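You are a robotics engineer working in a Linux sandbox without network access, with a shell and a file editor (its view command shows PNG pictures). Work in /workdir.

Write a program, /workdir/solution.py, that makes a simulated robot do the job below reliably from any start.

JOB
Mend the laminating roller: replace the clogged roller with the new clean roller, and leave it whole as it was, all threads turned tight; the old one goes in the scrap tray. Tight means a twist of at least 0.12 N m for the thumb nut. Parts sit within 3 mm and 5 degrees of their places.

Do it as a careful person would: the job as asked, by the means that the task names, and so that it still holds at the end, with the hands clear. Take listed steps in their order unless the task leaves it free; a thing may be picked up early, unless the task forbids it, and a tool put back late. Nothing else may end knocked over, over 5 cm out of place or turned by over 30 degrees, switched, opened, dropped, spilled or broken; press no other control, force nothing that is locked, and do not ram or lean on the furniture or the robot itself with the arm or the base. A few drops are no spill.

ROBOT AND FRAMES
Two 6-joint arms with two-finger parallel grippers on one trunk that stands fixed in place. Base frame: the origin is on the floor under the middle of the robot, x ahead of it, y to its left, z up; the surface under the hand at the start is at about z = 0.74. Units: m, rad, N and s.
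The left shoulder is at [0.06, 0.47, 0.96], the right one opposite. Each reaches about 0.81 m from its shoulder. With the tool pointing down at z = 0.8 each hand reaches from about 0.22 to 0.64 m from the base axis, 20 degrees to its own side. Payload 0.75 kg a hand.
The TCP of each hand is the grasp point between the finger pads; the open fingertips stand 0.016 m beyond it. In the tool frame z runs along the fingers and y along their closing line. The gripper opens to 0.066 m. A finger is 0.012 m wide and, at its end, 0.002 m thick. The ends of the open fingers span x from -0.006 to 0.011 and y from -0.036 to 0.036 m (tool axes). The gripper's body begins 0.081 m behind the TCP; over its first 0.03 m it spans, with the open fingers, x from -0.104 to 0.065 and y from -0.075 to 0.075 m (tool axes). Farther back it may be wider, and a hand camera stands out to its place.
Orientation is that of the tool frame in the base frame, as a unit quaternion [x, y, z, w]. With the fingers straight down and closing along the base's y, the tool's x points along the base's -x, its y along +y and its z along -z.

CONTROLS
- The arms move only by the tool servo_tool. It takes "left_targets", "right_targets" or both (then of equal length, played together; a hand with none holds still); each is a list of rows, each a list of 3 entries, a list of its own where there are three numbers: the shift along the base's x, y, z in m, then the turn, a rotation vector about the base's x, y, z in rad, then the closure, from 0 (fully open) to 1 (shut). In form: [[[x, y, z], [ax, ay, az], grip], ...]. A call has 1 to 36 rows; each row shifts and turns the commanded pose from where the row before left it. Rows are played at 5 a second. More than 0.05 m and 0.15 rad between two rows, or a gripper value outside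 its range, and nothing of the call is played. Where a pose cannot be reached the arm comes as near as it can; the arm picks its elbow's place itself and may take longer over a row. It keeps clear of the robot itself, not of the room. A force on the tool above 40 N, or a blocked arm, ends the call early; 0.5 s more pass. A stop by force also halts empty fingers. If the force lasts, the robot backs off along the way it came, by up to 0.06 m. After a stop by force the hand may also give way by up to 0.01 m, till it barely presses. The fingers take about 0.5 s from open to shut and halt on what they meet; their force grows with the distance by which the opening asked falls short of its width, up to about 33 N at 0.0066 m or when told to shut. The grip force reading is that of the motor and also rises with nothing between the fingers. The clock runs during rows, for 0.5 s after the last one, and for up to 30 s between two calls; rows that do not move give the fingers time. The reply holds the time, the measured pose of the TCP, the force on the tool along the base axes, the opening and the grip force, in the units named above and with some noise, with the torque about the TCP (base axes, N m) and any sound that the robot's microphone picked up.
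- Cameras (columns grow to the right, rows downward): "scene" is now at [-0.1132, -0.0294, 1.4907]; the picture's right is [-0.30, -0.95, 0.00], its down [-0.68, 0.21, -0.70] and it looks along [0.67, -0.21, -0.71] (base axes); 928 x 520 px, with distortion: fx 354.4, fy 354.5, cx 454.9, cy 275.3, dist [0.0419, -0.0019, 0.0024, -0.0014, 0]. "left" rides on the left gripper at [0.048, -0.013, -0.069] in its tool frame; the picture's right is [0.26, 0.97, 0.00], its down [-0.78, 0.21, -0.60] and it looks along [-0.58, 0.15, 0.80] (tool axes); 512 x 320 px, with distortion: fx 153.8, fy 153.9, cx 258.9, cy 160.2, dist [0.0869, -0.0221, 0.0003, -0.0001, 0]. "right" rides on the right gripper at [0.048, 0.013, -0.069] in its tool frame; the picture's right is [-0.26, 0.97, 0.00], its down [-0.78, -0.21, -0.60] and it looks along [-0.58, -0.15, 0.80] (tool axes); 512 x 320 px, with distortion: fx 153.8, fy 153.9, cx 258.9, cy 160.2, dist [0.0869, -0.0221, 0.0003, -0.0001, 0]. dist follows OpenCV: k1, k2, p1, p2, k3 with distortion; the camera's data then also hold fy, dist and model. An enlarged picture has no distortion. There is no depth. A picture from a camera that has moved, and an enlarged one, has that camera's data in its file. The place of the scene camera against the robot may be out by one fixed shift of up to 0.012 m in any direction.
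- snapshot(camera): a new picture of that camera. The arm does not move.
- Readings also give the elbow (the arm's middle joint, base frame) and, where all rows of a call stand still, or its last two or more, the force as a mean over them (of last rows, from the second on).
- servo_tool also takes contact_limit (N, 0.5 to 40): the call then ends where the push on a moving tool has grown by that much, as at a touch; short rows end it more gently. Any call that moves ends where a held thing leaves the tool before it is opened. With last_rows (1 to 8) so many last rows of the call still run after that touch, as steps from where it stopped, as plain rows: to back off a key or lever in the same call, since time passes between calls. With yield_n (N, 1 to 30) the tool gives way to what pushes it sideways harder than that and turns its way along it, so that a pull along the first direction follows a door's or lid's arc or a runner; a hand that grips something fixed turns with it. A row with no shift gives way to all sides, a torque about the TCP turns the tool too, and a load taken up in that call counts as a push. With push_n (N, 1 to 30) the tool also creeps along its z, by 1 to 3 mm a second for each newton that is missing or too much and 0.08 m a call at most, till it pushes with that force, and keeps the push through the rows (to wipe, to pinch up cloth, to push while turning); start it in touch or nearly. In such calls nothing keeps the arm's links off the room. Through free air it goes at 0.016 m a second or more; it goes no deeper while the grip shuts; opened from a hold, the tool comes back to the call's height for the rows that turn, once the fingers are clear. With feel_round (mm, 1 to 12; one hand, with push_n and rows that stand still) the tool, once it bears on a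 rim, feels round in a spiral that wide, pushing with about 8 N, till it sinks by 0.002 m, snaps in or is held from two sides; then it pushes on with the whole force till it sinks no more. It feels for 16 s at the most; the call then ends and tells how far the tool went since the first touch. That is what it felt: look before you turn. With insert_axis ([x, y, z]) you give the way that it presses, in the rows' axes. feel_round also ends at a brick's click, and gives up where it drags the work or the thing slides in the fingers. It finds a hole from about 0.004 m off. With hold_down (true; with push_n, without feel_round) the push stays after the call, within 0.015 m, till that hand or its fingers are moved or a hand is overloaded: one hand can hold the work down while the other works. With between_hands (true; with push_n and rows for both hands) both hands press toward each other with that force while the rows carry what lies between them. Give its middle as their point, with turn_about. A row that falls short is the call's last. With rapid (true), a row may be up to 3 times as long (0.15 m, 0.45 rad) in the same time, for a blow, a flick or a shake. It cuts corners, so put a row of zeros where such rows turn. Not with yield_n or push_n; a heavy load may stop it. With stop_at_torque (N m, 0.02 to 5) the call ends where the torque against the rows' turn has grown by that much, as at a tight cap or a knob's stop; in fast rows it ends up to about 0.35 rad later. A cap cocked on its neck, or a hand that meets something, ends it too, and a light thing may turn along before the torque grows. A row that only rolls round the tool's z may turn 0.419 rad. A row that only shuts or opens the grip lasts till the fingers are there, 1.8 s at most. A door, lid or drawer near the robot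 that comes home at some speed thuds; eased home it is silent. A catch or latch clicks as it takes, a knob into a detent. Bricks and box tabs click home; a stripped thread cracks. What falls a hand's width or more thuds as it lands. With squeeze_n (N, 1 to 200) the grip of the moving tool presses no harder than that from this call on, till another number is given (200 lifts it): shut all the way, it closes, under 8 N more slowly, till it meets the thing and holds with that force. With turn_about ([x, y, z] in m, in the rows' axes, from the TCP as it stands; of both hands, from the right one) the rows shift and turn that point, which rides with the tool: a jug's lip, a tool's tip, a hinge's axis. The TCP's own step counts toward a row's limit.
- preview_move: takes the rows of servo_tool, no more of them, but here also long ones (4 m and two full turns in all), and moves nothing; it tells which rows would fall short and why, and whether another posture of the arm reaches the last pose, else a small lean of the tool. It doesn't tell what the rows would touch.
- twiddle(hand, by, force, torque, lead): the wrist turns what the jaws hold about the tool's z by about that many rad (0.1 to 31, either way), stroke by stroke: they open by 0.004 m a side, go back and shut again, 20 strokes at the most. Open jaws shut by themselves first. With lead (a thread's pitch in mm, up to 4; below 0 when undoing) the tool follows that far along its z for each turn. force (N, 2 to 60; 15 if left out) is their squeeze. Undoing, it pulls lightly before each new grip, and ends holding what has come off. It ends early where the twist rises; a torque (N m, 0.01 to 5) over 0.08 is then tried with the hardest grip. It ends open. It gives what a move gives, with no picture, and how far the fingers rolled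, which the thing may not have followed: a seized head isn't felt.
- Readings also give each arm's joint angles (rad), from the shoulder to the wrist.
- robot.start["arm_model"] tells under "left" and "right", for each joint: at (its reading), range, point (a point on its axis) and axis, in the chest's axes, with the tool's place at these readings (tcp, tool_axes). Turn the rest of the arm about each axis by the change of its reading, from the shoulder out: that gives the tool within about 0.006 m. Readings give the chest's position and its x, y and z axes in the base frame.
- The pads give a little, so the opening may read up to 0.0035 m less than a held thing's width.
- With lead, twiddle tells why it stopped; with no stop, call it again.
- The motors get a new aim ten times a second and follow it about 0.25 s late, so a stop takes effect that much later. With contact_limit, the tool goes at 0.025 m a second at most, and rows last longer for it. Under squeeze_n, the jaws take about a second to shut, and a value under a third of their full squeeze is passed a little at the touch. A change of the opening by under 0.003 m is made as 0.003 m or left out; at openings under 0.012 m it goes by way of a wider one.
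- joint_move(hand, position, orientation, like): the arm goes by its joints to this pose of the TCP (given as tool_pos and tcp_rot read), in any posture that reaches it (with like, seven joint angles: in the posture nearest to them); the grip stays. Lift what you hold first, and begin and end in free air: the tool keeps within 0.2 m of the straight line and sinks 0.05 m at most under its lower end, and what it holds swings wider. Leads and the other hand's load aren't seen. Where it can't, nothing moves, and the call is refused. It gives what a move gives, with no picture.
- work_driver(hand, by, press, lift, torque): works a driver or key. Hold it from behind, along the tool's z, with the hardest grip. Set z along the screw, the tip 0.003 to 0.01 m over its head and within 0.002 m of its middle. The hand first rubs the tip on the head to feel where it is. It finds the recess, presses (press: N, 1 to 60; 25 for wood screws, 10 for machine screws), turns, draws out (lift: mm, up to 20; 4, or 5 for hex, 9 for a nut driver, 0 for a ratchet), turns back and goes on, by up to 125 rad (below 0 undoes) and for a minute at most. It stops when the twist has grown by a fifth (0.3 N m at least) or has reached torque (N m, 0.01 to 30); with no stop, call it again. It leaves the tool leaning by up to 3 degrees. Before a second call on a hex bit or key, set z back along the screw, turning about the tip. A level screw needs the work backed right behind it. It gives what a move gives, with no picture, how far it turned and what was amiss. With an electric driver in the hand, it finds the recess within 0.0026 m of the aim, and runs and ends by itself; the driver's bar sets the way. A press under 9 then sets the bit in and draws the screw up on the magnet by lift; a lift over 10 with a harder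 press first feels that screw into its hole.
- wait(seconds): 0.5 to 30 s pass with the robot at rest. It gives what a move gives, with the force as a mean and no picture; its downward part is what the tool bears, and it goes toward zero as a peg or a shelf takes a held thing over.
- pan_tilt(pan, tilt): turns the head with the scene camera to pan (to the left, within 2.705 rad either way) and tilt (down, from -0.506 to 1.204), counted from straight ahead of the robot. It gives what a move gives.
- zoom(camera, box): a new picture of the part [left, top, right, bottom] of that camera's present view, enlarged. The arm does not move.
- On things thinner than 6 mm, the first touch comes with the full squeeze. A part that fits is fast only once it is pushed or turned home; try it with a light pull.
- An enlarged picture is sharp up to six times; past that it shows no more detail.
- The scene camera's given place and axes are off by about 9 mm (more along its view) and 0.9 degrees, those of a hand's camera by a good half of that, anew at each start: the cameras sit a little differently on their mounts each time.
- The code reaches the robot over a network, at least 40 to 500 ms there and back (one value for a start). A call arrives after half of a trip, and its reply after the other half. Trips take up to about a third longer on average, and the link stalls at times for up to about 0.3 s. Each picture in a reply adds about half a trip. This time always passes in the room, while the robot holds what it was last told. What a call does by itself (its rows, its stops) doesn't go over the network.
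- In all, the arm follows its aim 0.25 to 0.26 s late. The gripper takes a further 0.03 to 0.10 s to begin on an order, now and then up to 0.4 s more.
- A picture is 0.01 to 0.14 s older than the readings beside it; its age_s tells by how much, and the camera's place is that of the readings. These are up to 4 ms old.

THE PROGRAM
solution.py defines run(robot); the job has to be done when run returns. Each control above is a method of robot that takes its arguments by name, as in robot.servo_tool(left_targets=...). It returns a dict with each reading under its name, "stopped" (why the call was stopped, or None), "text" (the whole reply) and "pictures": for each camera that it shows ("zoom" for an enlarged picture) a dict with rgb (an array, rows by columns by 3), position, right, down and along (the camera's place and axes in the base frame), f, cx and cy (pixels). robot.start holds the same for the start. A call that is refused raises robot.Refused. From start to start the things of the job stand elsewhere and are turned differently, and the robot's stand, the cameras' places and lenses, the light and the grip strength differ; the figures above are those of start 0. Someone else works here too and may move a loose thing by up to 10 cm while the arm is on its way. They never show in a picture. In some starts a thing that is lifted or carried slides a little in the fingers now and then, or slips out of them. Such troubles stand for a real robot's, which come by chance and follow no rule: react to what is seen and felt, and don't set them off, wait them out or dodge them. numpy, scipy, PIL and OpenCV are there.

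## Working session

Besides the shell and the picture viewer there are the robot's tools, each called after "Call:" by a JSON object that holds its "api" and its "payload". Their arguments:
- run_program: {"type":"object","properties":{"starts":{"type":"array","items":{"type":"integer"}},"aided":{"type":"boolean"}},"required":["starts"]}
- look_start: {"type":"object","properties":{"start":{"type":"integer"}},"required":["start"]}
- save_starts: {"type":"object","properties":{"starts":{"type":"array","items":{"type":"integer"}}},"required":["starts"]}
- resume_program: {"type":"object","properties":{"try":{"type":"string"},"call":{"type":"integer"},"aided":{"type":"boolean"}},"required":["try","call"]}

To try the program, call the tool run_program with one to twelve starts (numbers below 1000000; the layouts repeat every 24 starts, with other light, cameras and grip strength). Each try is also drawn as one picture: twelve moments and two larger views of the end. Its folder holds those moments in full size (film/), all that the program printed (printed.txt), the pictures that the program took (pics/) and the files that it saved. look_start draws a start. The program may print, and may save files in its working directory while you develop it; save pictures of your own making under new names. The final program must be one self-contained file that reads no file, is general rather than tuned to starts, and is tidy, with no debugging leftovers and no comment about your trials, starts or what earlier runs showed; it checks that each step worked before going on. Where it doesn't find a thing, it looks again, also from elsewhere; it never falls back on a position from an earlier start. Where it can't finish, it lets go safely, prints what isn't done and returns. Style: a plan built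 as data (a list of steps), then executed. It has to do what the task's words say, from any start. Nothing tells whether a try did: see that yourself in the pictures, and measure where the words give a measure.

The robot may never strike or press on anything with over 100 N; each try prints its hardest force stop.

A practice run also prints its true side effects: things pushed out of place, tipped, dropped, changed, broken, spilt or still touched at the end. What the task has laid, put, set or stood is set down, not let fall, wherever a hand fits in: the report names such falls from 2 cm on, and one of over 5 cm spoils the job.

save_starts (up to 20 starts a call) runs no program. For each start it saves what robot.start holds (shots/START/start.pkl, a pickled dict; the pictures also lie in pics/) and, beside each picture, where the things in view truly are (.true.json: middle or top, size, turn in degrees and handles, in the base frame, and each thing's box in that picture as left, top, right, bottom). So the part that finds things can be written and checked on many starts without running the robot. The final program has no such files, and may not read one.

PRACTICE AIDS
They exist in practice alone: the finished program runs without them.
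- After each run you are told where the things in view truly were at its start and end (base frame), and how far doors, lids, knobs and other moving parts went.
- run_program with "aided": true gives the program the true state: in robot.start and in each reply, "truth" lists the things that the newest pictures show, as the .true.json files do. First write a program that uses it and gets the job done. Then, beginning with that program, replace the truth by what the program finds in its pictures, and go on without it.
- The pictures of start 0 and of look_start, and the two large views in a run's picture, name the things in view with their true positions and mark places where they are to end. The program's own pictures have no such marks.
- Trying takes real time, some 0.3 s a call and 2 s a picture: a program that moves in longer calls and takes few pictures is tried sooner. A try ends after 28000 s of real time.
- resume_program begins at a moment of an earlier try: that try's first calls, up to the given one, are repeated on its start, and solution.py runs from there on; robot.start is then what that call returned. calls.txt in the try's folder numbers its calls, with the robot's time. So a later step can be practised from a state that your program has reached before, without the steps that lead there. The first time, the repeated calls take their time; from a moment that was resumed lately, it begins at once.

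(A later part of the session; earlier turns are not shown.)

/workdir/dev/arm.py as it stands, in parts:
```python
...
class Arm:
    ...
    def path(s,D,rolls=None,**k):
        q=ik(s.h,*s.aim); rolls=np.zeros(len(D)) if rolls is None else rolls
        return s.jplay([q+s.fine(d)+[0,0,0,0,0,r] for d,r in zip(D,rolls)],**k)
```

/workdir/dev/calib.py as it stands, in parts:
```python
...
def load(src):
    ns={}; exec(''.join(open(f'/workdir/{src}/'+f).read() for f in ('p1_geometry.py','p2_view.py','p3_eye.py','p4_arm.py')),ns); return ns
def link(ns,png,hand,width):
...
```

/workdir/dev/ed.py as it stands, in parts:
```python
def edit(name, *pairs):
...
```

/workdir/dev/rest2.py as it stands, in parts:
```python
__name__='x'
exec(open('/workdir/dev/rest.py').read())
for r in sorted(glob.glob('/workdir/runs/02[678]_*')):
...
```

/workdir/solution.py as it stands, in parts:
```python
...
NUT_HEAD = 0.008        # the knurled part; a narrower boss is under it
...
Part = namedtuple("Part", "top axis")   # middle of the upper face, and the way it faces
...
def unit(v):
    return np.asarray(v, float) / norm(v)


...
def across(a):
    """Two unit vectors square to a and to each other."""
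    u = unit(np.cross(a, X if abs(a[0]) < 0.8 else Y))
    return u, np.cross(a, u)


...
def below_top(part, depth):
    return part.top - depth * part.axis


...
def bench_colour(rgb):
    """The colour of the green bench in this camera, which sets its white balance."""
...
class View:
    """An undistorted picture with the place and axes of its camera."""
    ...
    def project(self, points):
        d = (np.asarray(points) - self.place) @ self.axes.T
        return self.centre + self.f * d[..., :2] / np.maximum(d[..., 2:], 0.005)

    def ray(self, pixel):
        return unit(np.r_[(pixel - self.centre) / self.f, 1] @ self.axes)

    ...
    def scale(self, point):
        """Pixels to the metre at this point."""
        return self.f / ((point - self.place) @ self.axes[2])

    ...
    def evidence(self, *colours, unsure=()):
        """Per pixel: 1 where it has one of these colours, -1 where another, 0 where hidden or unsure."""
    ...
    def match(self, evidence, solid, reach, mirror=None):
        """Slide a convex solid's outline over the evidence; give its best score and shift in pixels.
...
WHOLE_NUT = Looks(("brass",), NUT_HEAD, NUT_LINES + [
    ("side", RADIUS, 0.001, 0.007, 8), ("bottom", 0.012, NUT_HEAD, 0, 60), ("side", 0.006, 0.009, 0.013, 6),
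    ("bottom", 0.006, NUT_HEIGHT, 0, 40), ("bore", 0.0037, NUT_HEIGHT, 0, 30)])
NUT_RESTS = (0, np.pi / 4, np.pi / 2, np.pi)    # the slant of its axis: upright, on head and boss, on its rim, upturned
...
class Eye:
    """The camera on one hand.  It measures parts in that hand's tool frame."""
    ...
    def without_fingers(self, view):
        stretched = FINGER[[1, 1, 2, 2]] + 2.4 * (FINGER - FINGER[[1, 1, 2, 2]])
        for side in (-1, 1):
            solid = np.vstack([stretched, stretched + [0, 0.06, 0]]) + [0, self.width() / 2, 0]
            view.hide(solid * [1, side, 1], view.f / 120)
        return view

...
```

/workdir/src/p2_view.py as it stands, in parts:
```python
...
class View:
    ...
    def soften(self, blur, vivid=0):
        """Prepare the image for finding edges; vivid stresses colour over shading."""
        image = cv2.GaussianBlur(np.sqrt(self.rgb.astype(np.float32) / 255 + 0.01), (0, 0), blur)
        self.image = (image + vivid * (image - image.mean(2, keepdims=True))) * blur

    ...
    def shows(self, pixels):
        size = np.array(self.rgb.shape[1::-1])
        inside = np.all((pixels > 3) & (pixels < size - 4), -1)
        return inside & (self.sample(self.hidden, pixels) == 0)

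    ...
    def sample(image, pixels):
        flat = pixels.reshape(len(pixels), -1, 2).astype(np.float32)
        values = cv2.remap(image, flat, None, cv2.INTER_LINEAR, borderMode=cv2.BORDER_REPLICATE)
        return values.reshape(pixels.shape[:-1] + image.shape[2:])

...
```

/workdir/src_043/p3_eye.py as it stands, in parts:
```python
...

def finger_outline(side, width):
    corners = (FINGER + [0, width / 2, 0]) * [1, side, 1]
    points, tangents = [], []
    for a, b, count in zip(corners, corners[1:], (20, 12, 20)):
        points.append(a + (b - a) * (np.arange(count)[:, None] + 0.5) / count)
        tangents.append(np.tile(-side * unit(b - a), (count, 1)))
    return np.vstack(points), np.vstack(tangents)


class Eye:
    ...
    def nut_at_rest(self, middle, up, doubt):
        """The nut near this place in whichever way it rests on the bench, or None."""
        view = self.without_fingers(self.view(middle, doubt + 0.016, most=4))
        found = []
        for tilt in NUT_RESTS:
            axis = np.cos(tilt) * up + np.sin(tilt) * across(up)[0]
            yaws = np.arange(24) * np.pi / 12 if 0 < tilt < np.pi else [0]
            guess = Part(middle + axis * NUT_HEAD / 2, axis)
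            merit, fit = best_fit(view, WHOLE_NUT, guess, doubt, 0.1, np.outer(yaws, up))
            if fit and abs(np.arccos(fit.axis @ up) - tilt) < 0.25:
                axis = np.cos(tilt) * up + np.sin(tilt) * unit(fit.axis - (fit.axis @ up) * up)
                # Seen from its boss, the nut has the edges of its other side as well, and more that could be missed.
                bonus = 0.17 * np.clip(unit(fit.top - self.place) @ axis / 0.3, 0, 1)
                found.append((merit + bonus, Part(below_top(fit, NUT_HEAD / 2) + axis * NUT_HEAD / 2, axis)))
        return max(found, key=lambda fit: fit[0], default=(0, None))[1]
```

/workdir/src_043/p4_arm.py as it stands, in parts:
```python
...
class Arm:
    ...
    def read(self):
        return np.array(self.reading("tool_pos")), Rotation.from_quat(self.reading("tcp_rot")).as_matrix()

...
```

View /workdir/runs/045_start189/film.png

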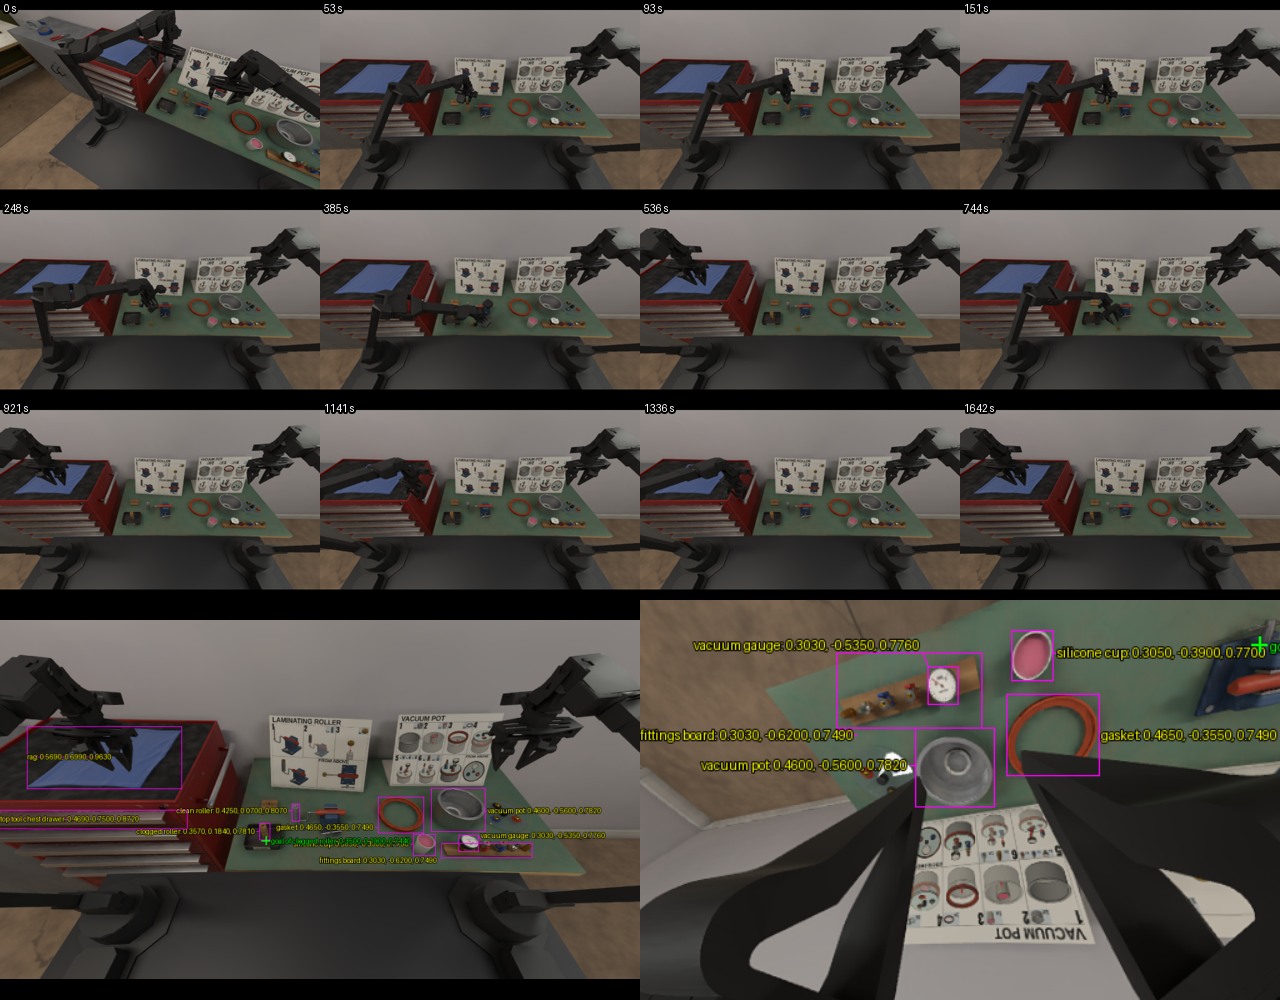

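```bash
cd /workdir; awk '$2>500 && $2<830' runs/045_start189/calls.txt | awk '{printf "%s:%s:%s ", $1,int($2),substr($4,1,2)} END{print ""}' | cut -c1-2500; ls runs/045_start189/pics | sed 's/.*_//' | sort | uniq -c; ls runs/045_start189/pics | grep png | tr '\n' ' ' | cut -c1-900; cat mont.py
```

```text
253:501:se 254:505:se 255:508:se 256:508:zo 257:514:se 258:516:se 259:519:se 260:525:se 261:527:se 262:528:jo 263:529:zo 264:529:zo 265:535:se 266:542:se 267:545:se 268:546:zo 269:548:zo 270:552:se 271:555:se 272:562:se 273:565:se 274:565:zo 275:568:zo 276:575:se 277:578:se 278:584:se 279:587:se 280:588:zo 281:591:zo 282:594:se 283:597:se 284:604:se 285:607:se 286:607:zo 287:610:zo 288:617:se 289:620:se 290:626:se 291:629:se 292:630:zo 293:633:zo 294:636:se 295:639:se 296:646:se 297:649:se 298:649:zo 299:652:zo 300:659:se 301:662:se 302:668:se 303:671:se 304:672:zo 305:675:zo 306:679:se 307:682:se 308:688:se 309:692:se 310:692:zo 311:695:zo 312:702:se 313:705:se 314:711:se 315:714:se 316:715:zo 317:718:zo 318:721:se 319:724:se 320:731:se 321:734:se 322:734:zo 323:737:zo 324:744:se 325:747:se 326:753:se 327:756:se 328:757:zo 329:762:se 330:762:zo 331:764:se 332:765:zo 333:767:se 334:768:se 335:770:se 336:772:se 337:773:zo 338:775:se 339:777:se 340:780:se 341:786:se 342:788:se 343:790:jo 344:790:zo 345:791:zo 346:792:zo 347:793:zo 348:798:se 349:800:se 350:800:zo 351:805:se 352:807:se 353:808:zo 354:811:se 355:813:se 356:814:zo 357:818:se 358:820:se 359:821:jo 360:827:se 361:829:se 362:829:sn 
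      2 left.json
      2 left.png
      2 right.json
      2 right.png
      2 scene.json
      2 scene.png
    221 zoom.json
    221 zoom.png
000_left.png 000_right.png 000_scene.png 007_scene.png 008_zoom.png 012_left.png 013_zoom.png 014_zoom.png 015_zoom.png 016_zoom.png 017_zoom.png 019_zoom.png 022_zoom.png 023_zoom.png 025_zoom.png 026_zoom.png 029_zoom.png 034_zoom.png 046_zoom.png 056_zoom.png 068_zoom.png 080_zoom.png 094_zoom.png 107_zoom.png 117_zoom.png 126_zoom.png 127_zoom.png 133_zoom.png 134_zoom.png 150_zoom.png 156_zoom.png 158_zoom.png 160_zoom.png 165_zoom.png 166_zoom.png 167_zoom.png 171_zoom.png 172_zoom.png 174_zoom.png 180_zoom.png 181_zoom.png 196_zoom.png 197_zoom.png 204_zoom.png 207_zoom.png 209_zoom.png 215_zoom.png 216_zoom.png 221_zoom.png 222_zoom.png 238_zoom.png 242_zoom.png 244_zoom.png 246_zoom.png 252_zoom.png 257_zoom.png 258_zoom.png 259_zoom.png 271_zoom.png 272_zoom.png 273_zoom.png 291_zoom.png 292_zoom.png 298_zoom.png 305_zoom.png 306_zoom.png 311_zoom.png 312_zoom.png 318_zoom.png 
import sys
from PIL import Image, ImageDraw
def mont(files, out, cols=2, w=None):
    ims=[Image.open(f).convert('RGB') for f in files]
    if w: ims=[i.resize((w,int(i.height*w/i.width)),Image.LANCZOS) for i in ims]
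    W=max(i.width for i in ims); H=max(i.height for i in ims)
    rows=(len(ims)+cols-1)//cols
    M=Image.new('RGB',(W*cols,H*rows))
    for k,i in enumerate(ims):
        M.paste(i,((k%cols)*W,(k//cols)*H))
        ImageDraw.Draw(M).text(((k%cols)*W+3,(k//cols)*H+3),'/'.join(files[k].split('/')[-3::2]),fill=(255,255,0))
    M.save(out)
if __name__=='__main__':
    mont(sys.argv[4:],sys.argv[1],int(sys.argv[2]),int(sys.argv[3]) or None)
```

```bash
cd /workdir; python - <<'E'
import glob,json,re
calls=[l.split() for l in open('runs/045_start189/calls.txt')]
z=[c for c in calls if c[3]=='zoom']; fs=sorted(glob.glob('runs/045_start189/pics/*_zoom.json'),key=lambda f:int(f.split('/')[-1].split('_')[0]))
print(len(z),len(fs)); print(json.load(open(fs[0])))
for c,f in zip(z,fs):
    if 470<float(c[1])<800:
        j=json.load(open(f)); print(c[0],c[1],f.split('/')[-1][:3],[round(x,3) for x in j['position']],[round(x,2) for x in j['along']],round(j['f']))
E
```

```text
221 221
{'position': [-0.1147, 0.0001, 1.4824], 'right': [0.0007, -1.0, 0.0], 'down': [-0.7716, -0.0005, -0.6361], 'along': [0.6361, 0.0004, -0.7716], 'f': 1122.9, 'cx': 462.9, 'cy': 235.0, 'age_s': 0.104}
250 492.0 291 [0.4, 0.159, 0.927] [0.29, -0.83, -0.48] 406
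251 493.1 292 [-0.115, 0.0, 1.482] [0.64, 0.0, -0.77] 1109
256 508.9 298 [0.281, 0.076, 0.879] [0.41, -0.41, -0.81] 471
263 529.0 305 [-0.115, 0.0, 1.482] [0.64, 0.0, -0.77] 1109
264 529.6 306 [-0.115, 0.0, 1.482] [0.64, 0.0, -0.77] 1109
268 546.0 311 [0.243, 0.031, 0.878] [0.33, -0.47, -0.82] 469
269 548.9 312 [-0.115, 0.0, 1.482] [0.64, 0.0, -0.77] 1109
274 565.5 318 [0.297, 0.002, 0.905] [-0.1, 0.16, -0.98] 592
275 568.8 319 [-0.115, 0.0, 1.482] [0.64, 0.0, -0.77] 1109
280 588.1 324 [0.245, 0.032, 0.877] [0.33, -0.48, -0.81] 466
281 591.2 325 [-0.115, 0.0, 1.482] [0.64, 0.0, -0.77] 1109
286 607.8 331 [0.299, -0.0, 0.908] [-0.1, 0.15, -0.98] 605
287 610.8 332 [-0.115, 0.0, 1.482] [0.64, 0.0, -0.77] 1109
292 630.0 338 [0.242, 0.03, 0.877] [0.33, -0.48, -0.82] 466
293 633.2 339 [-0.115, 0.0, 1.482] [0.64, 0.0, -0.77] 1109
298 649.5 344 [0.296, 0.003, 0.905] [-0.1, 0.16, -0.98] 588
299 652.9 345 [-0.115, 0.0, 1.482] [0.64, 0.0, -0.77] 1109
304 672.3 351 [0.242, 0.031, 0.88] [0.33, -0.47, -0.82] 477
305 675.8 352 [-0.115, 0.0, 1.482] [0.64, 0.0, -0.77] 1109
310 692.4 357 [0.297, 0.001, 0.906] [-0.1, 0.16, -0.98] 597
311 695.6 358 [-0.115, 0.0, 1.482] [0.64, 0.0, -0.77] 1109
316 715.1 364 [0.244, 0.03, 0.877] [0.33, -0.48, -0.82] 464
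317 718.3 365 [-0.115, 0.0, 1.482] [0.64, 0.0, -0.77] 1109
322 734.6 370 [0.298, 0.002, 0.906] [-0.09, 0.16, -0.98] 592
323 737.8 371 [-0.115, 0.0, 1.482] [0.64, 0.0, -0.77] 1109
328 757.1 377 [0.244, 0.032, 0.879] [0.33, -0.48, -0.82] 474
330 762.6 379 [0.239, 0.035, 0.848] [0.32, -0.46, -0.83] 624
332 765.3 381 [0.241, 0.034, 0.835] [0.33, -0.47, -0.82] 624
337 773.3 386 [0.24, 0.038, 0.88] [0.33, -0.47, -0.82] 603
344 790.4 394 [-0.115, 0.0, 1.482] [0.64, 0.0, -0.77] 1109
345 791.1 395 [-0.115, 0.0, 1.482] [0.64, 0.0, -0.77] 1109
346 792.2 396 [-0.115, 0.0, 1.482] [0.64, 0.0, -0.77] 1109
347 793.4 397 [-0.115, 0.0, 1.482] [0.64, 0.0, -0.77] 1110
```

```bash
cd /workdir; p=runs/045_start189/pics; python mont.py /tmp/m189.png 3 420 $p/298_zoom.png $p/311_zoom.png $p/318_zoom.png $p/324_zoom.png $p/331_zoom.png $p/377_zoom.png $p/379_zoom.png $p/381_zoom.png $p/386_zoom.png && echo ok
```

```text
ok
```

View /tmp/m189.png

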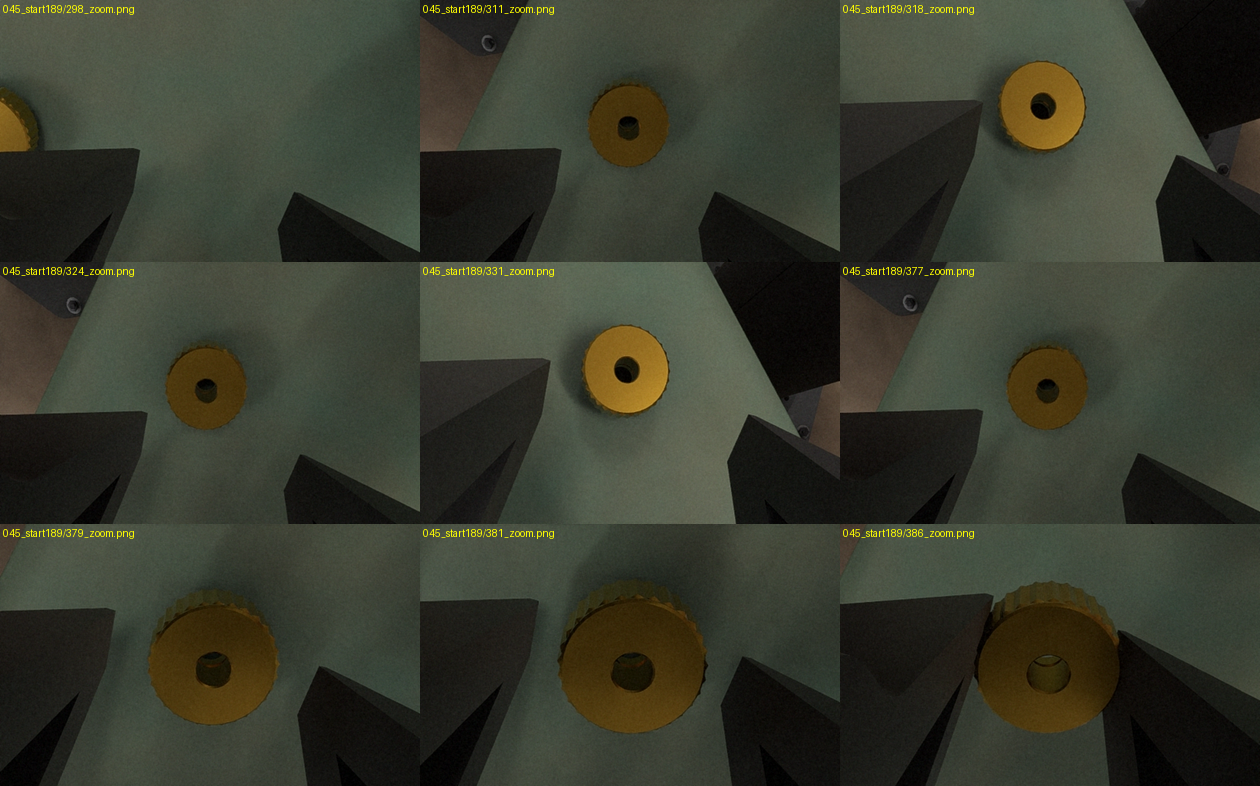

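```bash
cd /workdir; cat > dev/flip.py <<'E'
import sys,json,cv2,numpy as np
sys.path.insert(0,'/workdir')
import solution as S
from solution import *
np.set_printoptions(precision=2,suppress=True,linewidth=200)
p='runs/045_start189/pics/'
bench=bench_colour(cv2.imread(p+'012_left.png')[...,::-1])
for n in (311,318,324,331,338,344,351,364,377):
    j=json.load(open(p+f'{n}_zoom.json')); j['rgb']=cv2.imread(p+f'{n}_zoom.png')[...,::-1].copy()
    v=View(j,np.array(j['position']),np.array([j['right'],j['down'],j['along']]),bench)
    ev=v.evidence('brass'); ys,xs=np.nonzero(ev>0.5); r=np.sqrt(len(xs)/np.pi)
    mid=v.place+v.ray(np.array([np.median(xs),np.median(ys)]))*v.f*0.0125/r
    out=[]
    for tilt in NUT_RESTS:
        axis=np.cos(tilt)*Z+np.sin(tilt)*X; yaws=np.arange(24)*np.pi/12 if 0<tilt<np.pi else [0]
        m,fit=S._bf(v,WHOLE_NUT,Part(mid+axis*NUT_HEAD/2,axis),0.025,0.1,np.outer(yaws,Z))
        out.append('%.2f/%s'%(m,fit and '%3.0f,%.2f'%(57.3*np.arccos(fit.axis[2]),unit(fit.top-v.place)@fit.axis)))
    print(n,mid*1000,out)
E
python dev/flip.py; grep -c REPLAN runs/0{37,38,40,41,42,43}_*/log.txt | grep -v ':0'; grep -h '  rest' runs/04[0-3]_*/log.txt | grep -v None | sed -E "s/.*\[('[0-9.]+'.*)\] \(array.*'tilt ([0-9]+)'\)/\2 \1/; s/'//g" | sort -n | awk '{d=$2-$3; if ($1>0 || d<0.12) print}' | tr '\n' ';'
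```

```text
311 [257.97   8.73 759.45] ['1.20/  7,-0.99', '1.05/ 45,-0.83', '0.88/ 94,0.28', '0.99/177,0.99']
318 [261.9  -17.2  769.26] ['1.25/ 11,-1.00', '1.13/ 25,-0.98', '0.81/ 89,-0.28', '0.98/169,1.00']
324 [258.13   8.58 759.74] ['1.19/  7,-0.99', '1.04/ 48,-0.80', '0.94/ 86,-0.26', '1.08/173,0.99']
331 [261.11 -17.53 768.37] ['1.23/ 11,-1.00', '1.14/ 26,-0.98', '0.80/ 89,-0.28', '0.98/170,0.99']
338 [257.84   8.67 759.37] ['1.21/  7,-0.99', '1.09/ 48,-0.81', '0.95/ 86,-0.26', '1.07/178,0.98']
344 [261.64 -17.58 769.94] ['1.22/ 11,-0.99', '1.14/ 26,-0.99', '0.80/ 89,-0.28', '1.01/170,1.00']
351 [257.45   8.52 759.24] ['1.18/  7,-0.99', '1.05/ 48,-0.81', '1.00/ 87,-0.24', '1.03/175,0.99']
364 [258.11   8.96 759.76] ['1.21/  7,-0.99', '1.06/ 49,-0.79', '0.86/ 92,0.26', '1.05/176,0.99']
377 [258.28   8.69 759.43] ['1.20/  7,-0.99', '1.09/ 50,-0.78', '0.94/ 85,-0.28', '1.02/174,0.99']
runs/037_start109/log.txt:2
runs/038_start89/log.txt:1
runs/040_start121/log.txt:2
runs/041_start140/log.txt:4
runs/042_start144/log.txt:1
runs/042_start146/log.txt:10
runs/042_start148/log.txt:2
runs/042_start155/log.txt:2
runs/043_start161/log.txt:3
0 1.12, 1.04, 0.80, 0.93;0 1.14, 1.02, 0.75, 0.86;0 1.14, 1.04, 0.74, 0.87;0 1.14, 1.04, 0.75, 0.89;0 1.14, 1.04, 0.77, 0.91;0 1.14, 1.07, 0.81, 0.93;0 1.15, 1.05, 0.74, 0.91;0 1.15, 1.06, 0.76, 0.89;0 1.15, 1.10, 0.77, 0.87;0 1.15, 1.11, 0.72, 0.89;0 1.15, 1.11, 0.73, 0.87;0 1.16, 1.05, 0.85, 0.92;0 1.16, 1.07, 0.77, 0.92;0 1.16, 1.07, 0.81, 0.89;0 1.16, 1.08, 0.85, 0.98;0 1.16, 1.10, 0.74, 0.89;0 1.16, 1.10, 0.77, 0.78;0 1.16, 1.11, 0.77, 0.89;0 1.16, 1.13, 0.76, 0.91;0 1.17, 1.06, 0.78, 0.88;0 1.17, 1.07, 0.86, 0.95;0 1.17, 1.12, 0.72, 0.88;0 1.17, 1.18, 0.85, 0.99;0 1.18, 1.09, 0.76, 0.92;0 1.18, 1.09, 0.77, 0.82;0 1.18, 1.10, 0.78, 0.88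;0 1.18, 1.11, 0.74, 0.89;0 1.19, 1.09, 0.86, 0.96;0 1.19, 1.12, 0.75, 0.91;0 1.20, 1.11, 0.77, 0.91;0 1.20, 1.14, 0.90, 0.96;0 1.21, 1.13, 0.81, 0.95;0 1.22, 1.10, 0.72, 0.91;0 1.22, 1.11, 0.86, 1.04;0 1.23, 1.12, 0.74, 0.95;90 0.72, 0.72, 1.09, 0.72;90 0.72, 0.81, 0.87, 0.72;90 0.72, 0.84, 0.81, 0.72;90 0.72, 0.87, 0.86, 0.75;90 0.72, 0.88, 1.11, 0.72;90 0.75, 0.97, 0.95, 0.77;90 0.76, 0.95, 0.94, 0.78;180 1.10, 1.04, 0.85, 0.94;180 1.13, 1.01, 0.88, 1.00;180 1.13, 1.03, 0.82, 0.97;180 1.14, 1.09, 0.85, 1.01;180 1.14, 1.09, 0.87, 0.99;180 1.15, 1.04, 0.91, 0.99;180 1.15, 1.10, 0.82, 1.22;180 1.16, 1.08, 0.91, 1.02;180 1.17, 1.07, 0.85, 1.06;180 1.17, 1.09, 0.89, 1.02;180 1.19, 1.14, 0.94, 1.25;180 1.21, 1.15, 0.91, 1.21;180 1.22, 1.07, 0.83, 1.21;
```

```bash
cd /workdir; cat > dev/restlabel.py <<'E'
import sys,glob,re,pickle,cv2,numpy as np
sys.path.insert(0,'/workdir')
import solution as S
from solution import *
rows=[]
for f in sorted(glob.glob('runs/0[34]*/log.txt')):
    for l in open(f):
        m=re.match(r"  rest (\d+) \[(.*?)\].*'tilt (\d+)'",l)
        if m:
            me=[float(x) for x in re.findall(r'[\d.]+',m[2])]
            if len(me)==4: rows.append((f[5:-8],int(m[1]),me,int(m[3])))
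print(len(rows))
pickle.dump(rows,open('dev/restrows.pkl','wb'))
close=sorted([r for r in rows if r[2][0]-r[2][3]<0.185 and r[2][3]>0.85 and r[3] in (0,180)],key=lambda r:r[2][0]-r[2][3])
tiles=[]
for run,n,me,t in close:
    d=pickle.load(open(f'runs/{run}/fit{n:03d}.pkl','rb')); p=d['pics'][0]
    v=View(p,d['place'],d['axes'],d['bench']); mid=below_top(Part(*d['r']),0.005); c=v.project(mid); s=v.scale(mid)*0.017
    M=np.array([[70/s,0,70-c[0]*70/s],[0,70/s,70-c[1]*70/s]]); im=cv2.warpAffine(p['rgb'],M,(140,140))
    im=np.clip(im*(150/np.percentile(im,97)),0,255).astype(np.uint8)[...,::-1].copy()
    cv2.putText(im,f'{run[:3]}/{run[9:]}/{n}',(1,10),0,.38,(255,255,255)); cv2.putText(im,'%.2f %.2f d%.2f'%(me[0],me[3],me[0]-me[3]),(1,136),0,.38,(255,255,255)); tiles.append(im)
print(len(tiles))
while len(tiles)%9: tiles.append(np.zeros_like(tiles[0]))
cv2.imwrite('/tmp/rest.png',np.vstack([np.hstack(tiles[i:i+9]) for i in range(0,len(tiles),9)]))
E
python dev/restlabel.py
```

```text
177
47
```

View /tmp/rest.png

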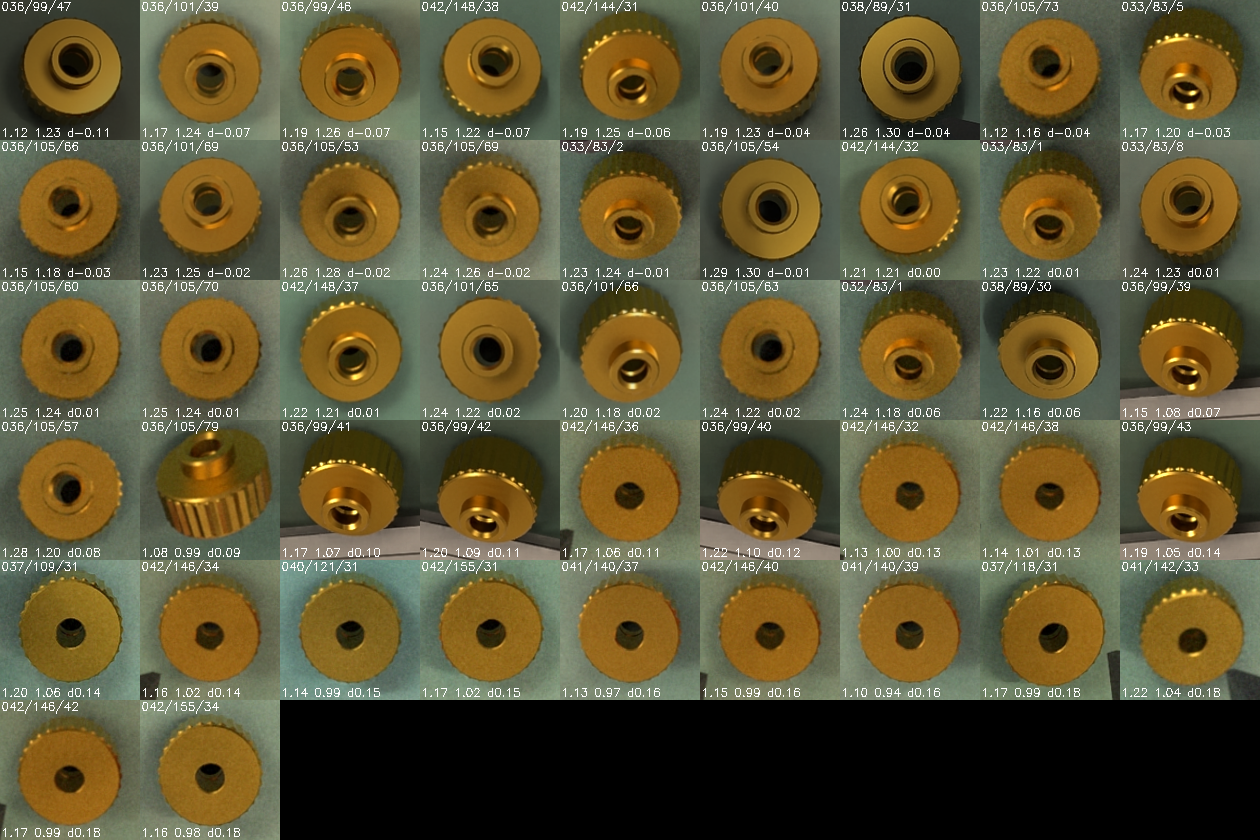

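```bash
cd /workdir; cat > dev/restface.py <<'E'
import sys,glob,re,pickle,cv2,json,numpy as np
sys.path.insert(0,'/workdir')
import solution as S
from solution import *
from multiprocessing import Pool
rows=pickle.load(open('dev/restrows.pkl','rb'))
def fits(v,middle,up,doubt):
    out=[]
    for tilt in NUT_RESTS:
        axis=np.cos(tilt)*up+np.sin(tilt)*across(up)[0]; yaws=np.arange(24)*np.pi/12 if 0<tilt<np.pi else [0]
        m,fit=S._bf(v,WHOLE_NUT,Part(middle+axis*NUT_HEAD/2,axis),doubt,0.1,np.outer(yaws,up)); out.append((m,fit and tuple(fit)))
    return out
def view(run,n):
    if run=='189':
        p='runs/045_start189/pics/'; bench=bench_colour(cv2.imread(p+'012_left.png')[...,::-1])
        j=json.load(open(p+f'{n}_zoom.json')); j['rgb']=cv2.imread(p+f'{n}_zoom.png')[...,::-1].copy()
        v=View(j,np.array(j['position']),np.array([j['right'],j['down'],j['along']]),bench)
        ys,xs=np.nonzero(v.evidence('brass')>0.5); r=np.sqrt(len(xs)/np.pi)
        return v,v.place+v.ray(np.array([np.median(xs),np.median(ys)]))*v.f*0.0125/r,Z,0.025
    d=pickle.load(open(f'runs/{run}/fit{n:03d}.pkl','rb')); v=View(d['pics'][0],d['place'],d['axes'],d['bench'])
    class L: state={d['hand']+'_gripper_width':d['width']}
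    Eye(L,d['hand']).without_fingers(v)
    return v,d['middle'],d['up'],d['doubt']
def job(r):
    try: return r[:2],fits(*view(*r[:2]))
    except Exception as e: return r[:2],None
if __name__=='__main__':
    rows+=[('189',n) for n in (311,318,324,331,338,344,351,357,364,370,377)]
    cv2.setNumThreads(1)
    with Pool(2) as p: res=dict(p.map(job,rows,1))
    pickle.dump(res,open('dev/restfits.pkl','wb')); print(len(res),sum(v is None for v in res.values()))
E
time OMP_NUM_THREADS=1 OPENBLAS_NUM_THREADS=1 python dev/restface.py
```

```text
188 0
real	4m6.190s
user	8m6.887s
sys	0m0.220s
```

```bash
cd /workdir; cat > dev/restface2.py <<'E'
import sys; sys.path.insert(0,'/workdir/dev')
from restface import *
res=pickle.load(open('dev/restfits.pkl','rb'))
def relief(v,nut):
    u,w=across(nut.axis); a=np.arange(24)[:,None,None]*np.pi/12
    pts=below_top(nut,NUT_HEAD)+np.arange(0.0055,0.0096,0.0005)[:,None]*(np.cos(a)*u+np.sin(a)*w)
    px=v.project(pts); v.soften(1.0); sh=v.sample(v.image,px).mean(2); ok=v.shows(px).all(1)
    return np.percentile(np.ptp(sh,axis=1)/sh.mean(1)*ok,75)
out=[]
for (run,n),F in res.items():
    v,mid,up,_=view(run,n)
    if F[3][1] is None: continue
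    nut=Part(*F[3][1]); 
    if abs(np.arccos(nut.axis@up)-np.pi)>0.25: continue
    out.append((relief(v,nut),F[0][0]-F[3][0],run,n,nut,v,[f[0] for f in F]))
out.sort(key=lambda o:o[0]); print(len(out))
print(' '.join('%.3f/%.2f'%(o[0],o[1]) for o in out if o[1]<0.24))
tiles=[]
for r,d,run,n,nut,v,me in [o for o in out if o[1]<0.24 and 0.045<o[0]<0.17]:
    mid=below_top(nut,0.005); c=v.project(mid); s=v.scale(mid)*0.017
    M=np.array([[55/s,0,55-c[0]*55/s],[0,55/s,55-c[1]*55/s]]); im=cv2.warpAffine(v.rgb,M,(110,110))
    im=np.clip(im*(150/np.percentile(im,97)),0,255).astype(np.uint8)[...,::-1].copy()
    cv2.putText(im,f'{run[:3]}/{run[9:]}/{n}',(1,10),0,.38,(255,255,255)); cv2.putText(im,'r%.3f d%.2f'%(r,d),(1,106),0,.38,(255,255,255)); tiles.append(im)
while len(tiles)%11: tiles.append(np.zeros_like(tiles[0]))
cv2.imwrite('/tmp/rest.png',np.vstack([np.hstack(tiles[i:i+11]) for i in range(0,len(tiles),11)]))
E
python dev/restface2.py
```

```text
177
0.013/0.23 0.014/0.21 0.014/0.24 0.017/0.24 0.018/0.23 0.019/0.23 0.019/0.23 0.021/0.21 0.024/0.22 0.025/0.16 0.026/0.19 0.026/0.23 0.027/0.20 0.027/0.16 0.027/0.20 0.029/0.14 0.030/0.21 0.031/0.22 0.032/0.14 0.032/0.22 0.033/0.21 0.033/0.14 0.034/0.18 0.034/0.16 0.035/0.18 0.035/0.15 0.035/0.21 0.035/0.17 0.035/0.11 0.036/0.24 0.036/0.24 0.037/0.15 0.038/0.21 0.039/0.20 0.039/0.23 0.041/0.16 0.045/0.14 0.045/0.11 0.046/0.18 0.046/0.18 0.046/0.21 0.046/0.24 0.047/0.19 0.050/0.14 0.054/0.15 0.102/0.09 0.139/0.01 0.144/0.02 0.147/0.05 0.148/0.01 0.148/0.01 0.153/0.01 0.154/-0.07 0.157/-0.04 0.161/0.02 0.162/-0.02 0.162/-0.06 0.167/-0.02 0.172/-0.08 0.177/0.00 0.177/-0.02 0.180/-0.03 0.181/-0.01 0.185/-0.08 0.190/-0.04 0.191/0.02 0.216/0.14 0.216/0.01 0.233/-0.02 0.236/-0.01 0.237/0.08 0.245/-0.01 0.246/0.08 0.254/0.02 0.257/0.10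 0.258/-0.03 0.270/-0.02 0.274/0.05 0.285/-0.09 0.288/-0.03 0.290/-0.08 0.296/0.06 0.299/0.05 0.312/0.11 0.333/0.12 0.342/-0.03 0.345/0.05 0.353/-0.03 0.369/0.04 0.369/-0.04 0.376/0.02 0.383/-0.06 0.385/0.09 0.396/-0.03 0.448/-0.04 0.455/-0.11 0.472/-0.01 0.477/0.02 0.479/0.06 0.628/-0.05
```

View /tmp/rest.png

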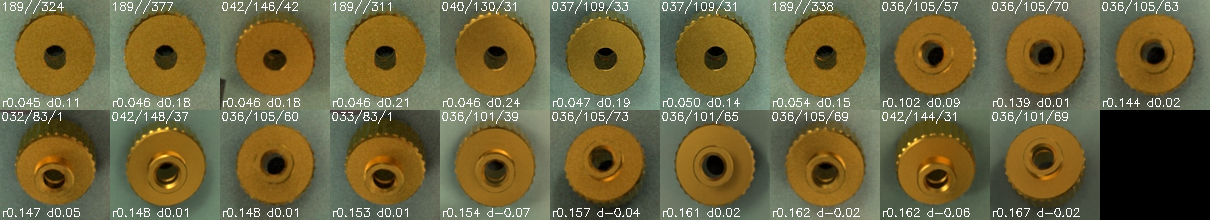

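```bash
cd /workdir; python - <<'E'
exec(open('dev/ed.py').read())
edit('p3_eye.py',
 ("""                # Seen from its boss, the nut has the edges of its other side as well, and more that could be missed.
                bonus = 0.17 * np.clip(unit(fit.top - self.place) @ axis / 0.3, 0, 1)
""","""                # Seen from its boss, the nut has the edges of its other side as well, and more that could be missed.
                bonus = 0.17 * np.clip(unit(fit.top - self.place) @ axis / 0.3, 0, 1) * shows_boss(view, fit)
"""),
 ("""def finger_outline(side, width):
""",'''def shows_boss(view, nut):
    """How plainly the face under the nut's head has something on it, from 0 where it is smooth to 1."""
    u, v = across(nut.axis)
    angles, radii = np.arange(24)[:, None, None] * np.pi / 12, np.linspace(0.0055, 0.0095, 9)[:, None]
    spokes = view.project(below_top(nut, NUT_HEAD) + radii * (np.cos(angles) * u + np.sin(angles) * v))
    view.soften(1.0)
    shades = view.sample(view.image, spokes).mean(2)
    relief = np.ptp(shades, axis=1) / shades.mean(1) * view.shows(spokes).all(1)
    return np.clip(np.percentile(relief, 75) / 0.05 - 1, 0, 1)


def finger_outline(side, width):
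'''))
E
./build.sh None None; awk 'length>120' src/p*.py
cat > dev/restface3.py <<'E'
import sys; sys.path.insert(0,'/workdir/dev')
from restface import *
res=pickle.load(open('dev/restfits.pkl','rb'))
for (run,n),F in res.items():
    v,mid,up,_=view(run,n); old=[];new=[]
    for tilt,(m,fit) in zip(NUT_RESTS,F):
        if fit is None: continue
        fit=Part(*fit)
        if abs(np.arccos(fit.axis@up)-tilt)>=0.25: continue
        axis=np.cos(tilt)*up+np.sin(tilt)*unit(fit.axis-(fit.axis@up)*up)
        b=0.17*np.clip(unit(fit.top-v.place)@axis/0.3,0,1)
        old.append((m+b,round(tilt*57.3))); new.append((m+b*shows_boss(v,fit),round(tilt*57.3)))
    if old and max(old)[1]!=max(new)[1]: print(run,n,max(old)[1],'->',max(new)[1],end='; ')
E
python dev/restface3.py
```

```text
037_start109 31 180 -> 0; 040_start121 31 180 -> 0; 041_start140 37 180 -> 0; 041_start140 39 180 -> 0; 042_start146 32 180 -> 0; 042_start146 34 180 -> 0; 042_start146 36 180 -> 0; 042_start146 38 180 -> 0; 042_start146 40 180 -> 0; 042_start155 31 180 -> 0; 043_start161 38 90 -> 45; 189 324 180 -> 0; 189 338 180 -> 0; 189 351 180 -> 0; 189 364 180 -> 0; 
```

```bash
cd /workdir; grep -E '^  rest|< grip|TROUBLE' runs/043_start161/log.txt | tail -14 | cut -c1-150; python - <<'E'
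import pickle,cv2,numpy as np
ims=[]
for n in range(34,44):
    d=pickle.load(open(f'runs/043_start161/fit{n:03d}.pkl','rb'))
    if 'middle' in d:
        im=cv2.resize(d['pics'][0]['rgb'][...,::-1].copy(),(320,200)); cv2.putText(im,str(n),(2,14),0,.5,(255,255,255)); ims.append(im)
cv2.imwrite('/tmp/r.png',np.hstack(ims[:4])); print(len(ims))
E
```

```text
  < grip left thumb nut tilt 0.00 axis [ 0.   0.  57.3] ok score 0.96 q [-65.3  44.3  81.    0.2  51.6   1.8] offset [-1.3  1.4  2.3]
## TROUBLE in screw_nut_on call 243 : the thumb nut slipped out of the fingers
  rest 34 ['0.75', '0.97', '0.95', '0.77'] (array([ 1.4, -4.4,  1. ]), 'tilt 90')
  < grip left thumb nut tilt 0.00 axis [ 0.   0.  57.3] REPLAN score 0.95 q [-60.7  42.2  73.5  -0.1  61.3 -15.7] offset [-1.3  1.4  2.3]
  rest 35 ['0.76', '0.95', '0.94', '0.78'] (array([ 7.7, -4.7, -2.5]), 'tilt 90')
  < grip left thumb nut tilt 1.57 axis [ 45.5 -34.9   0. ] ok score 1.12 q [-61.3  45.9  76.6  -0.   54.6 -22.1] offset [-1.3  1.4  4.3]
  rest 38 ['0.72', '0.84', '0.81', '0.72'] (array([ 2.8, 26.4,  7.1]), 'tilt 90')
  < grip right thumb nut tilt 0.88 axis [ -0.  -57.3   0. ] REPLAN score -1.10 q [ 52.2  25.3 114.1  75.   23.8  75.8] offset [0. 0. 0.]
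  rest 39 ['0.72', '0.87', '0.86', '0.75'] (array([ -7.8, -18.5,   2.4]), 'tilt 90')
  < grip left thumb nut tilt 0.88 axis [ 3.1 57.2 -0. ] REPLAN score -1.49 q [-52.9  27.  110.9 -76.2  25.7 -72.3] offset [-1.3  1.4  4.3]
  rest 40 ['0.72', '0.81', '0.87', '0.72'] (array([ 6.5, 26.6, -0.9]), 'tilt 90')
  < grip right thumb nut tilt 0.88 axis [ -2.4 -57.3  -0. ] ok score -1.00 q [ 53.2  38.2 106.4  89.8  19.4  64.5] offset [0.  0.  1.9]
  rest 43 ['1.16', '1.07', '0.77', '0.92'] (array([ -4.9, -11.2,   0.7]), 'tilt 0')
  < grip left thumb nut tilt 0.00 axis [ 0.   0.  57.3] ok score 0.92 q [-61.2  54.5  60.3   0.2  62.6 -38.7] offset [-1.3  1.4  3.4]
6
```

View /tmp/r.png

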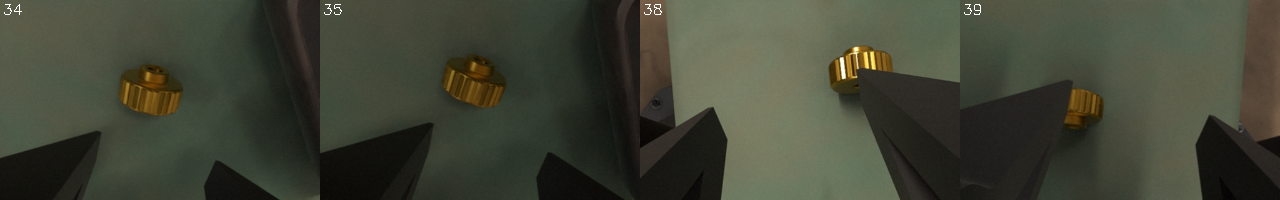

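```bash
cd /workdir; tail -1 solution.py
```

```text
RESUME, STOP = None, None
```

Call:
{"api": "run_program", "payload": {"starts": [180,189,146]}}

```text
start 180: the program ran to its end; ended at 705 s after 447 calls; force stops 0; side effects: none; picture: runs/047_start180/film.png
truly, at the start (base frame, m): clean roller middle [0.506, 0.054, 0.777], turned 70.0 degrees; thumb nut middle [0.425, 0.07, 0.853], turned -90.0 degrees; clogged roller middle [0.425, 0.07, 0.807], turned -90.0 degrees; scrap top [0.35, 0.19, 0.744], turned -90.0 degrees; scrap tray middle [0.35, 0.19, 0.756], turned -90.0 degrees; roller stand middle [0.515, 0.19, 0.755], turned -90.0 degrees; rag middle [0.569, 0.699, 0.963], its own corners [[0.404, 0.868, 0.964], [0.401, 0.545, 0.963], [0.724, 0.536, 0.964], [0.727, 0.86, 0.963]], 100% lying open; silicone cup middle [0.305, -0.39, 0.77], turned -90.0 degrees
truly, at the end (base frame, m): clean roller middle [0.425, 0.07, 0.807], turned 111.0 degrees; thumb nut middle [0.425, 0.07, 0.853], turned 148.0 degrees; clogged roller middle [0.358, 0.196, 0.781], turned 12.0 degrees; scrap top [0.351, 0.189, 0.744], turned -90.0 degrees; vacuum gauge middle [0.303, -0.535, 0.776], turned -90.0 degrees; silicone cup middle [0.305, -0.39, 0.77], turned -90.0 degrees; rag middle [0.569, 0.699, 0.963], its own corners [[0.404, 0.868, 0.964], [0.401, 0.545, 0.963], [0.724, 0.536, 0.964], [0.727, 0.86, 0.963]], 100% lying open; vacuum pot middle [0.46, -0.56, 0.782], turned -90.0 degrees; top tool chest drawer middle [0.469, 0.75, 0.872], slid to 0.0 (shut 0.0, open 0.375); fittings board middle [0.303, -0.62, 0.749], turned -90.0 degrees; gasket middle [0.465, -0.355, 0.749], turned -90.0 degrees
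truly, parts that move: top tool chest drawer slides from 0 (shut) to 375 (open) mm: 0 at the start, 0 to 0 on the way, 0 at the end
TROUBLE in take_nut_off call 100 : stopped in row 5 (left hand): the held thing left the tool; the commanded pose is now the measured one
TROUBLE in take_nut_off call 109 : the nut does not show on the axle
  fed clean roller hops 4 foot-tip [-0.3 -0.2 -6.5]
  fed thumb nut hops 1 foot-tip [-2.2  1.1 -4.7]
DONE calls 447 sim 705 real 1135

start 189: the program ran to its end; ended at 779 s after 454 calls; force stops 0; side effects: none; picture: runs/047_start189/film.png
truly, at the start (base frame, m): clean roller middle [0.516, 0.1, 0.777], turned 91.0 degrees; thumb nut middle [0.425, 0.07, 0.853], turned -90.0 degrees; clogged roller middle [0.425, 0.07, 0.807], turned -90.0 degrees; scrap top [0.35, 0.19, 0.744], turned -90.0 degrees; scrap tray middle [0.35, 0.19, 0.756], turned -90.0 degrees; silicone cup middle [0.305, -0.39, 0.77], turned -90.0 degrees
truly, at the end (base frame, m): clean roller middle [0.425, 0.07, 0.807], turned 101.0 degrees; thumb nut middle [0.425, 0.07, 0.853], turned 149.0 degrees; clogged roller middle [0.358, 0.185, 0.781], turned 28.0 degrees; scrap top [0.35, 0.19, 0.744], turned -90.0 degrees; vacuum gauge middle [0.303, -0.535, 0.776], turned -90.0 degrees; silicone cup middle [0.305, -0.39, 0.77], turned -90.0 degrees; rag middle [0.569, 0.699, 0.963], its own corners [[0.403, 0.868, 0.964], [0.401, 0.545, 0.963], [0.724, 0.536, 0.964], [0.726, 0.86, 0.963]], 100% lying open; vacuum pot middle [0.46, -0.56, 0.782], turned -90.0 degrees; top tool chest drawer middle [0.469, 0.75, 0.872], slid to 0.0 (shut 0.0, open 0.375); fittings board middle [0.303, -0.62, 0.749], turned -90.0 degrees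; gasket middle [0.465, -0.355, 0.749], turned -90.0 degrees
truly, parts that move: top tool chest drawer slides from 0 (shut) to 375 (open) mm: 0 at the start, 0 to 0 on the way, 0 at the end
  fed clean roller hops 1 foot-tip [  1.6  -1.4 -12.2]
  fed thumb nut hops 2 foot-tip [-0.5  0.6 -8.7]
DONE calls 454 sim 778 real 1288

start 146: the program ran to its end; ended at 700 s after 440 calls; force stops 0; side effects: none; picture: runs/047_start146/film.png
truly, at the start (base frame, m): clean roller middle [0.485, 0.034, 0.777], turned 119.0 degrees; thumb nut middle [0.425, 0.07, 0.853], turned -90.0 degrees; clogged roller middle [0.425, 0.07, 0.807], turned -90.0 degrees; scrap top [0.336, 0.059, 0.744], turned -82.0 degrees; scrap tray middle [0.336, 0.059, 0.756], turned -82.0 degrees; silicone cup middle [0.305, -0.39, 0.77], turned -90.0 degrees; gasket middle [0.465, -0.355, 0.749], turned -90.0 degrees; roller stand middle [0.515, 0.19, 0.755], turned -90.0 degrees; roller leaflet middle [0.686, 0.032, 0.873], turned -89.0 degrees
truly, at the end (base frame, m): clean roller middle [0.425, 0.07, 0.807], turned 134.0 degrees; thumb nut middle [0.425, 0.07, 0.853], turned -56.0 degrees; clogged roller middle [0.339, 0.063, 0.781], turned -112.0 degrees; scrap top [0.336, 0.059, 0.744], turned -82.0 degrees; vacuum gauge middle [0.303, -0.535, 0.776], turned -90.0 degrees; silicone cup middle [0.305, -0.39, 0.77], turned -90.0 degrees; rag middle [0.569, 0.699, 0.963], its own corners [[0.403, 0.868, 0.964], [0.401, 0.545, 0.963], [0.724, 0.536, 0.964], [0.726, 0.86, 0.963]], 100% lying open; vacuum pot middle [0.46, -0.56, 0.782], turned -90.0 degrees; top tool chest drawer middle [0.469, 0.75, 0.872], slid to 0.0 (shut 0.0, open 0.375); fittings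 board middle [0.303, -0.62, 0.749], turned -90.0 degrees; gasket middle [0.465, -0.355, 0.749], turned -90.0 degrees
truly, parts that move: top tool chest drawer slides from 0 (shut) to 375 (open) mm: 0 at the start, 0 to 0 on the way, 0 at the end
TROUBLE in put_clean_roller_on call 178 : the clean roller is not where it was
  fed clean roller hops 1 foot-tip [ 0.2  0.5 -6.8]
  fed thumb nut hops 1 foot-tip [-1.5 -1.4 -5.8]
DONE calls 440 sim 699 real 1133
```

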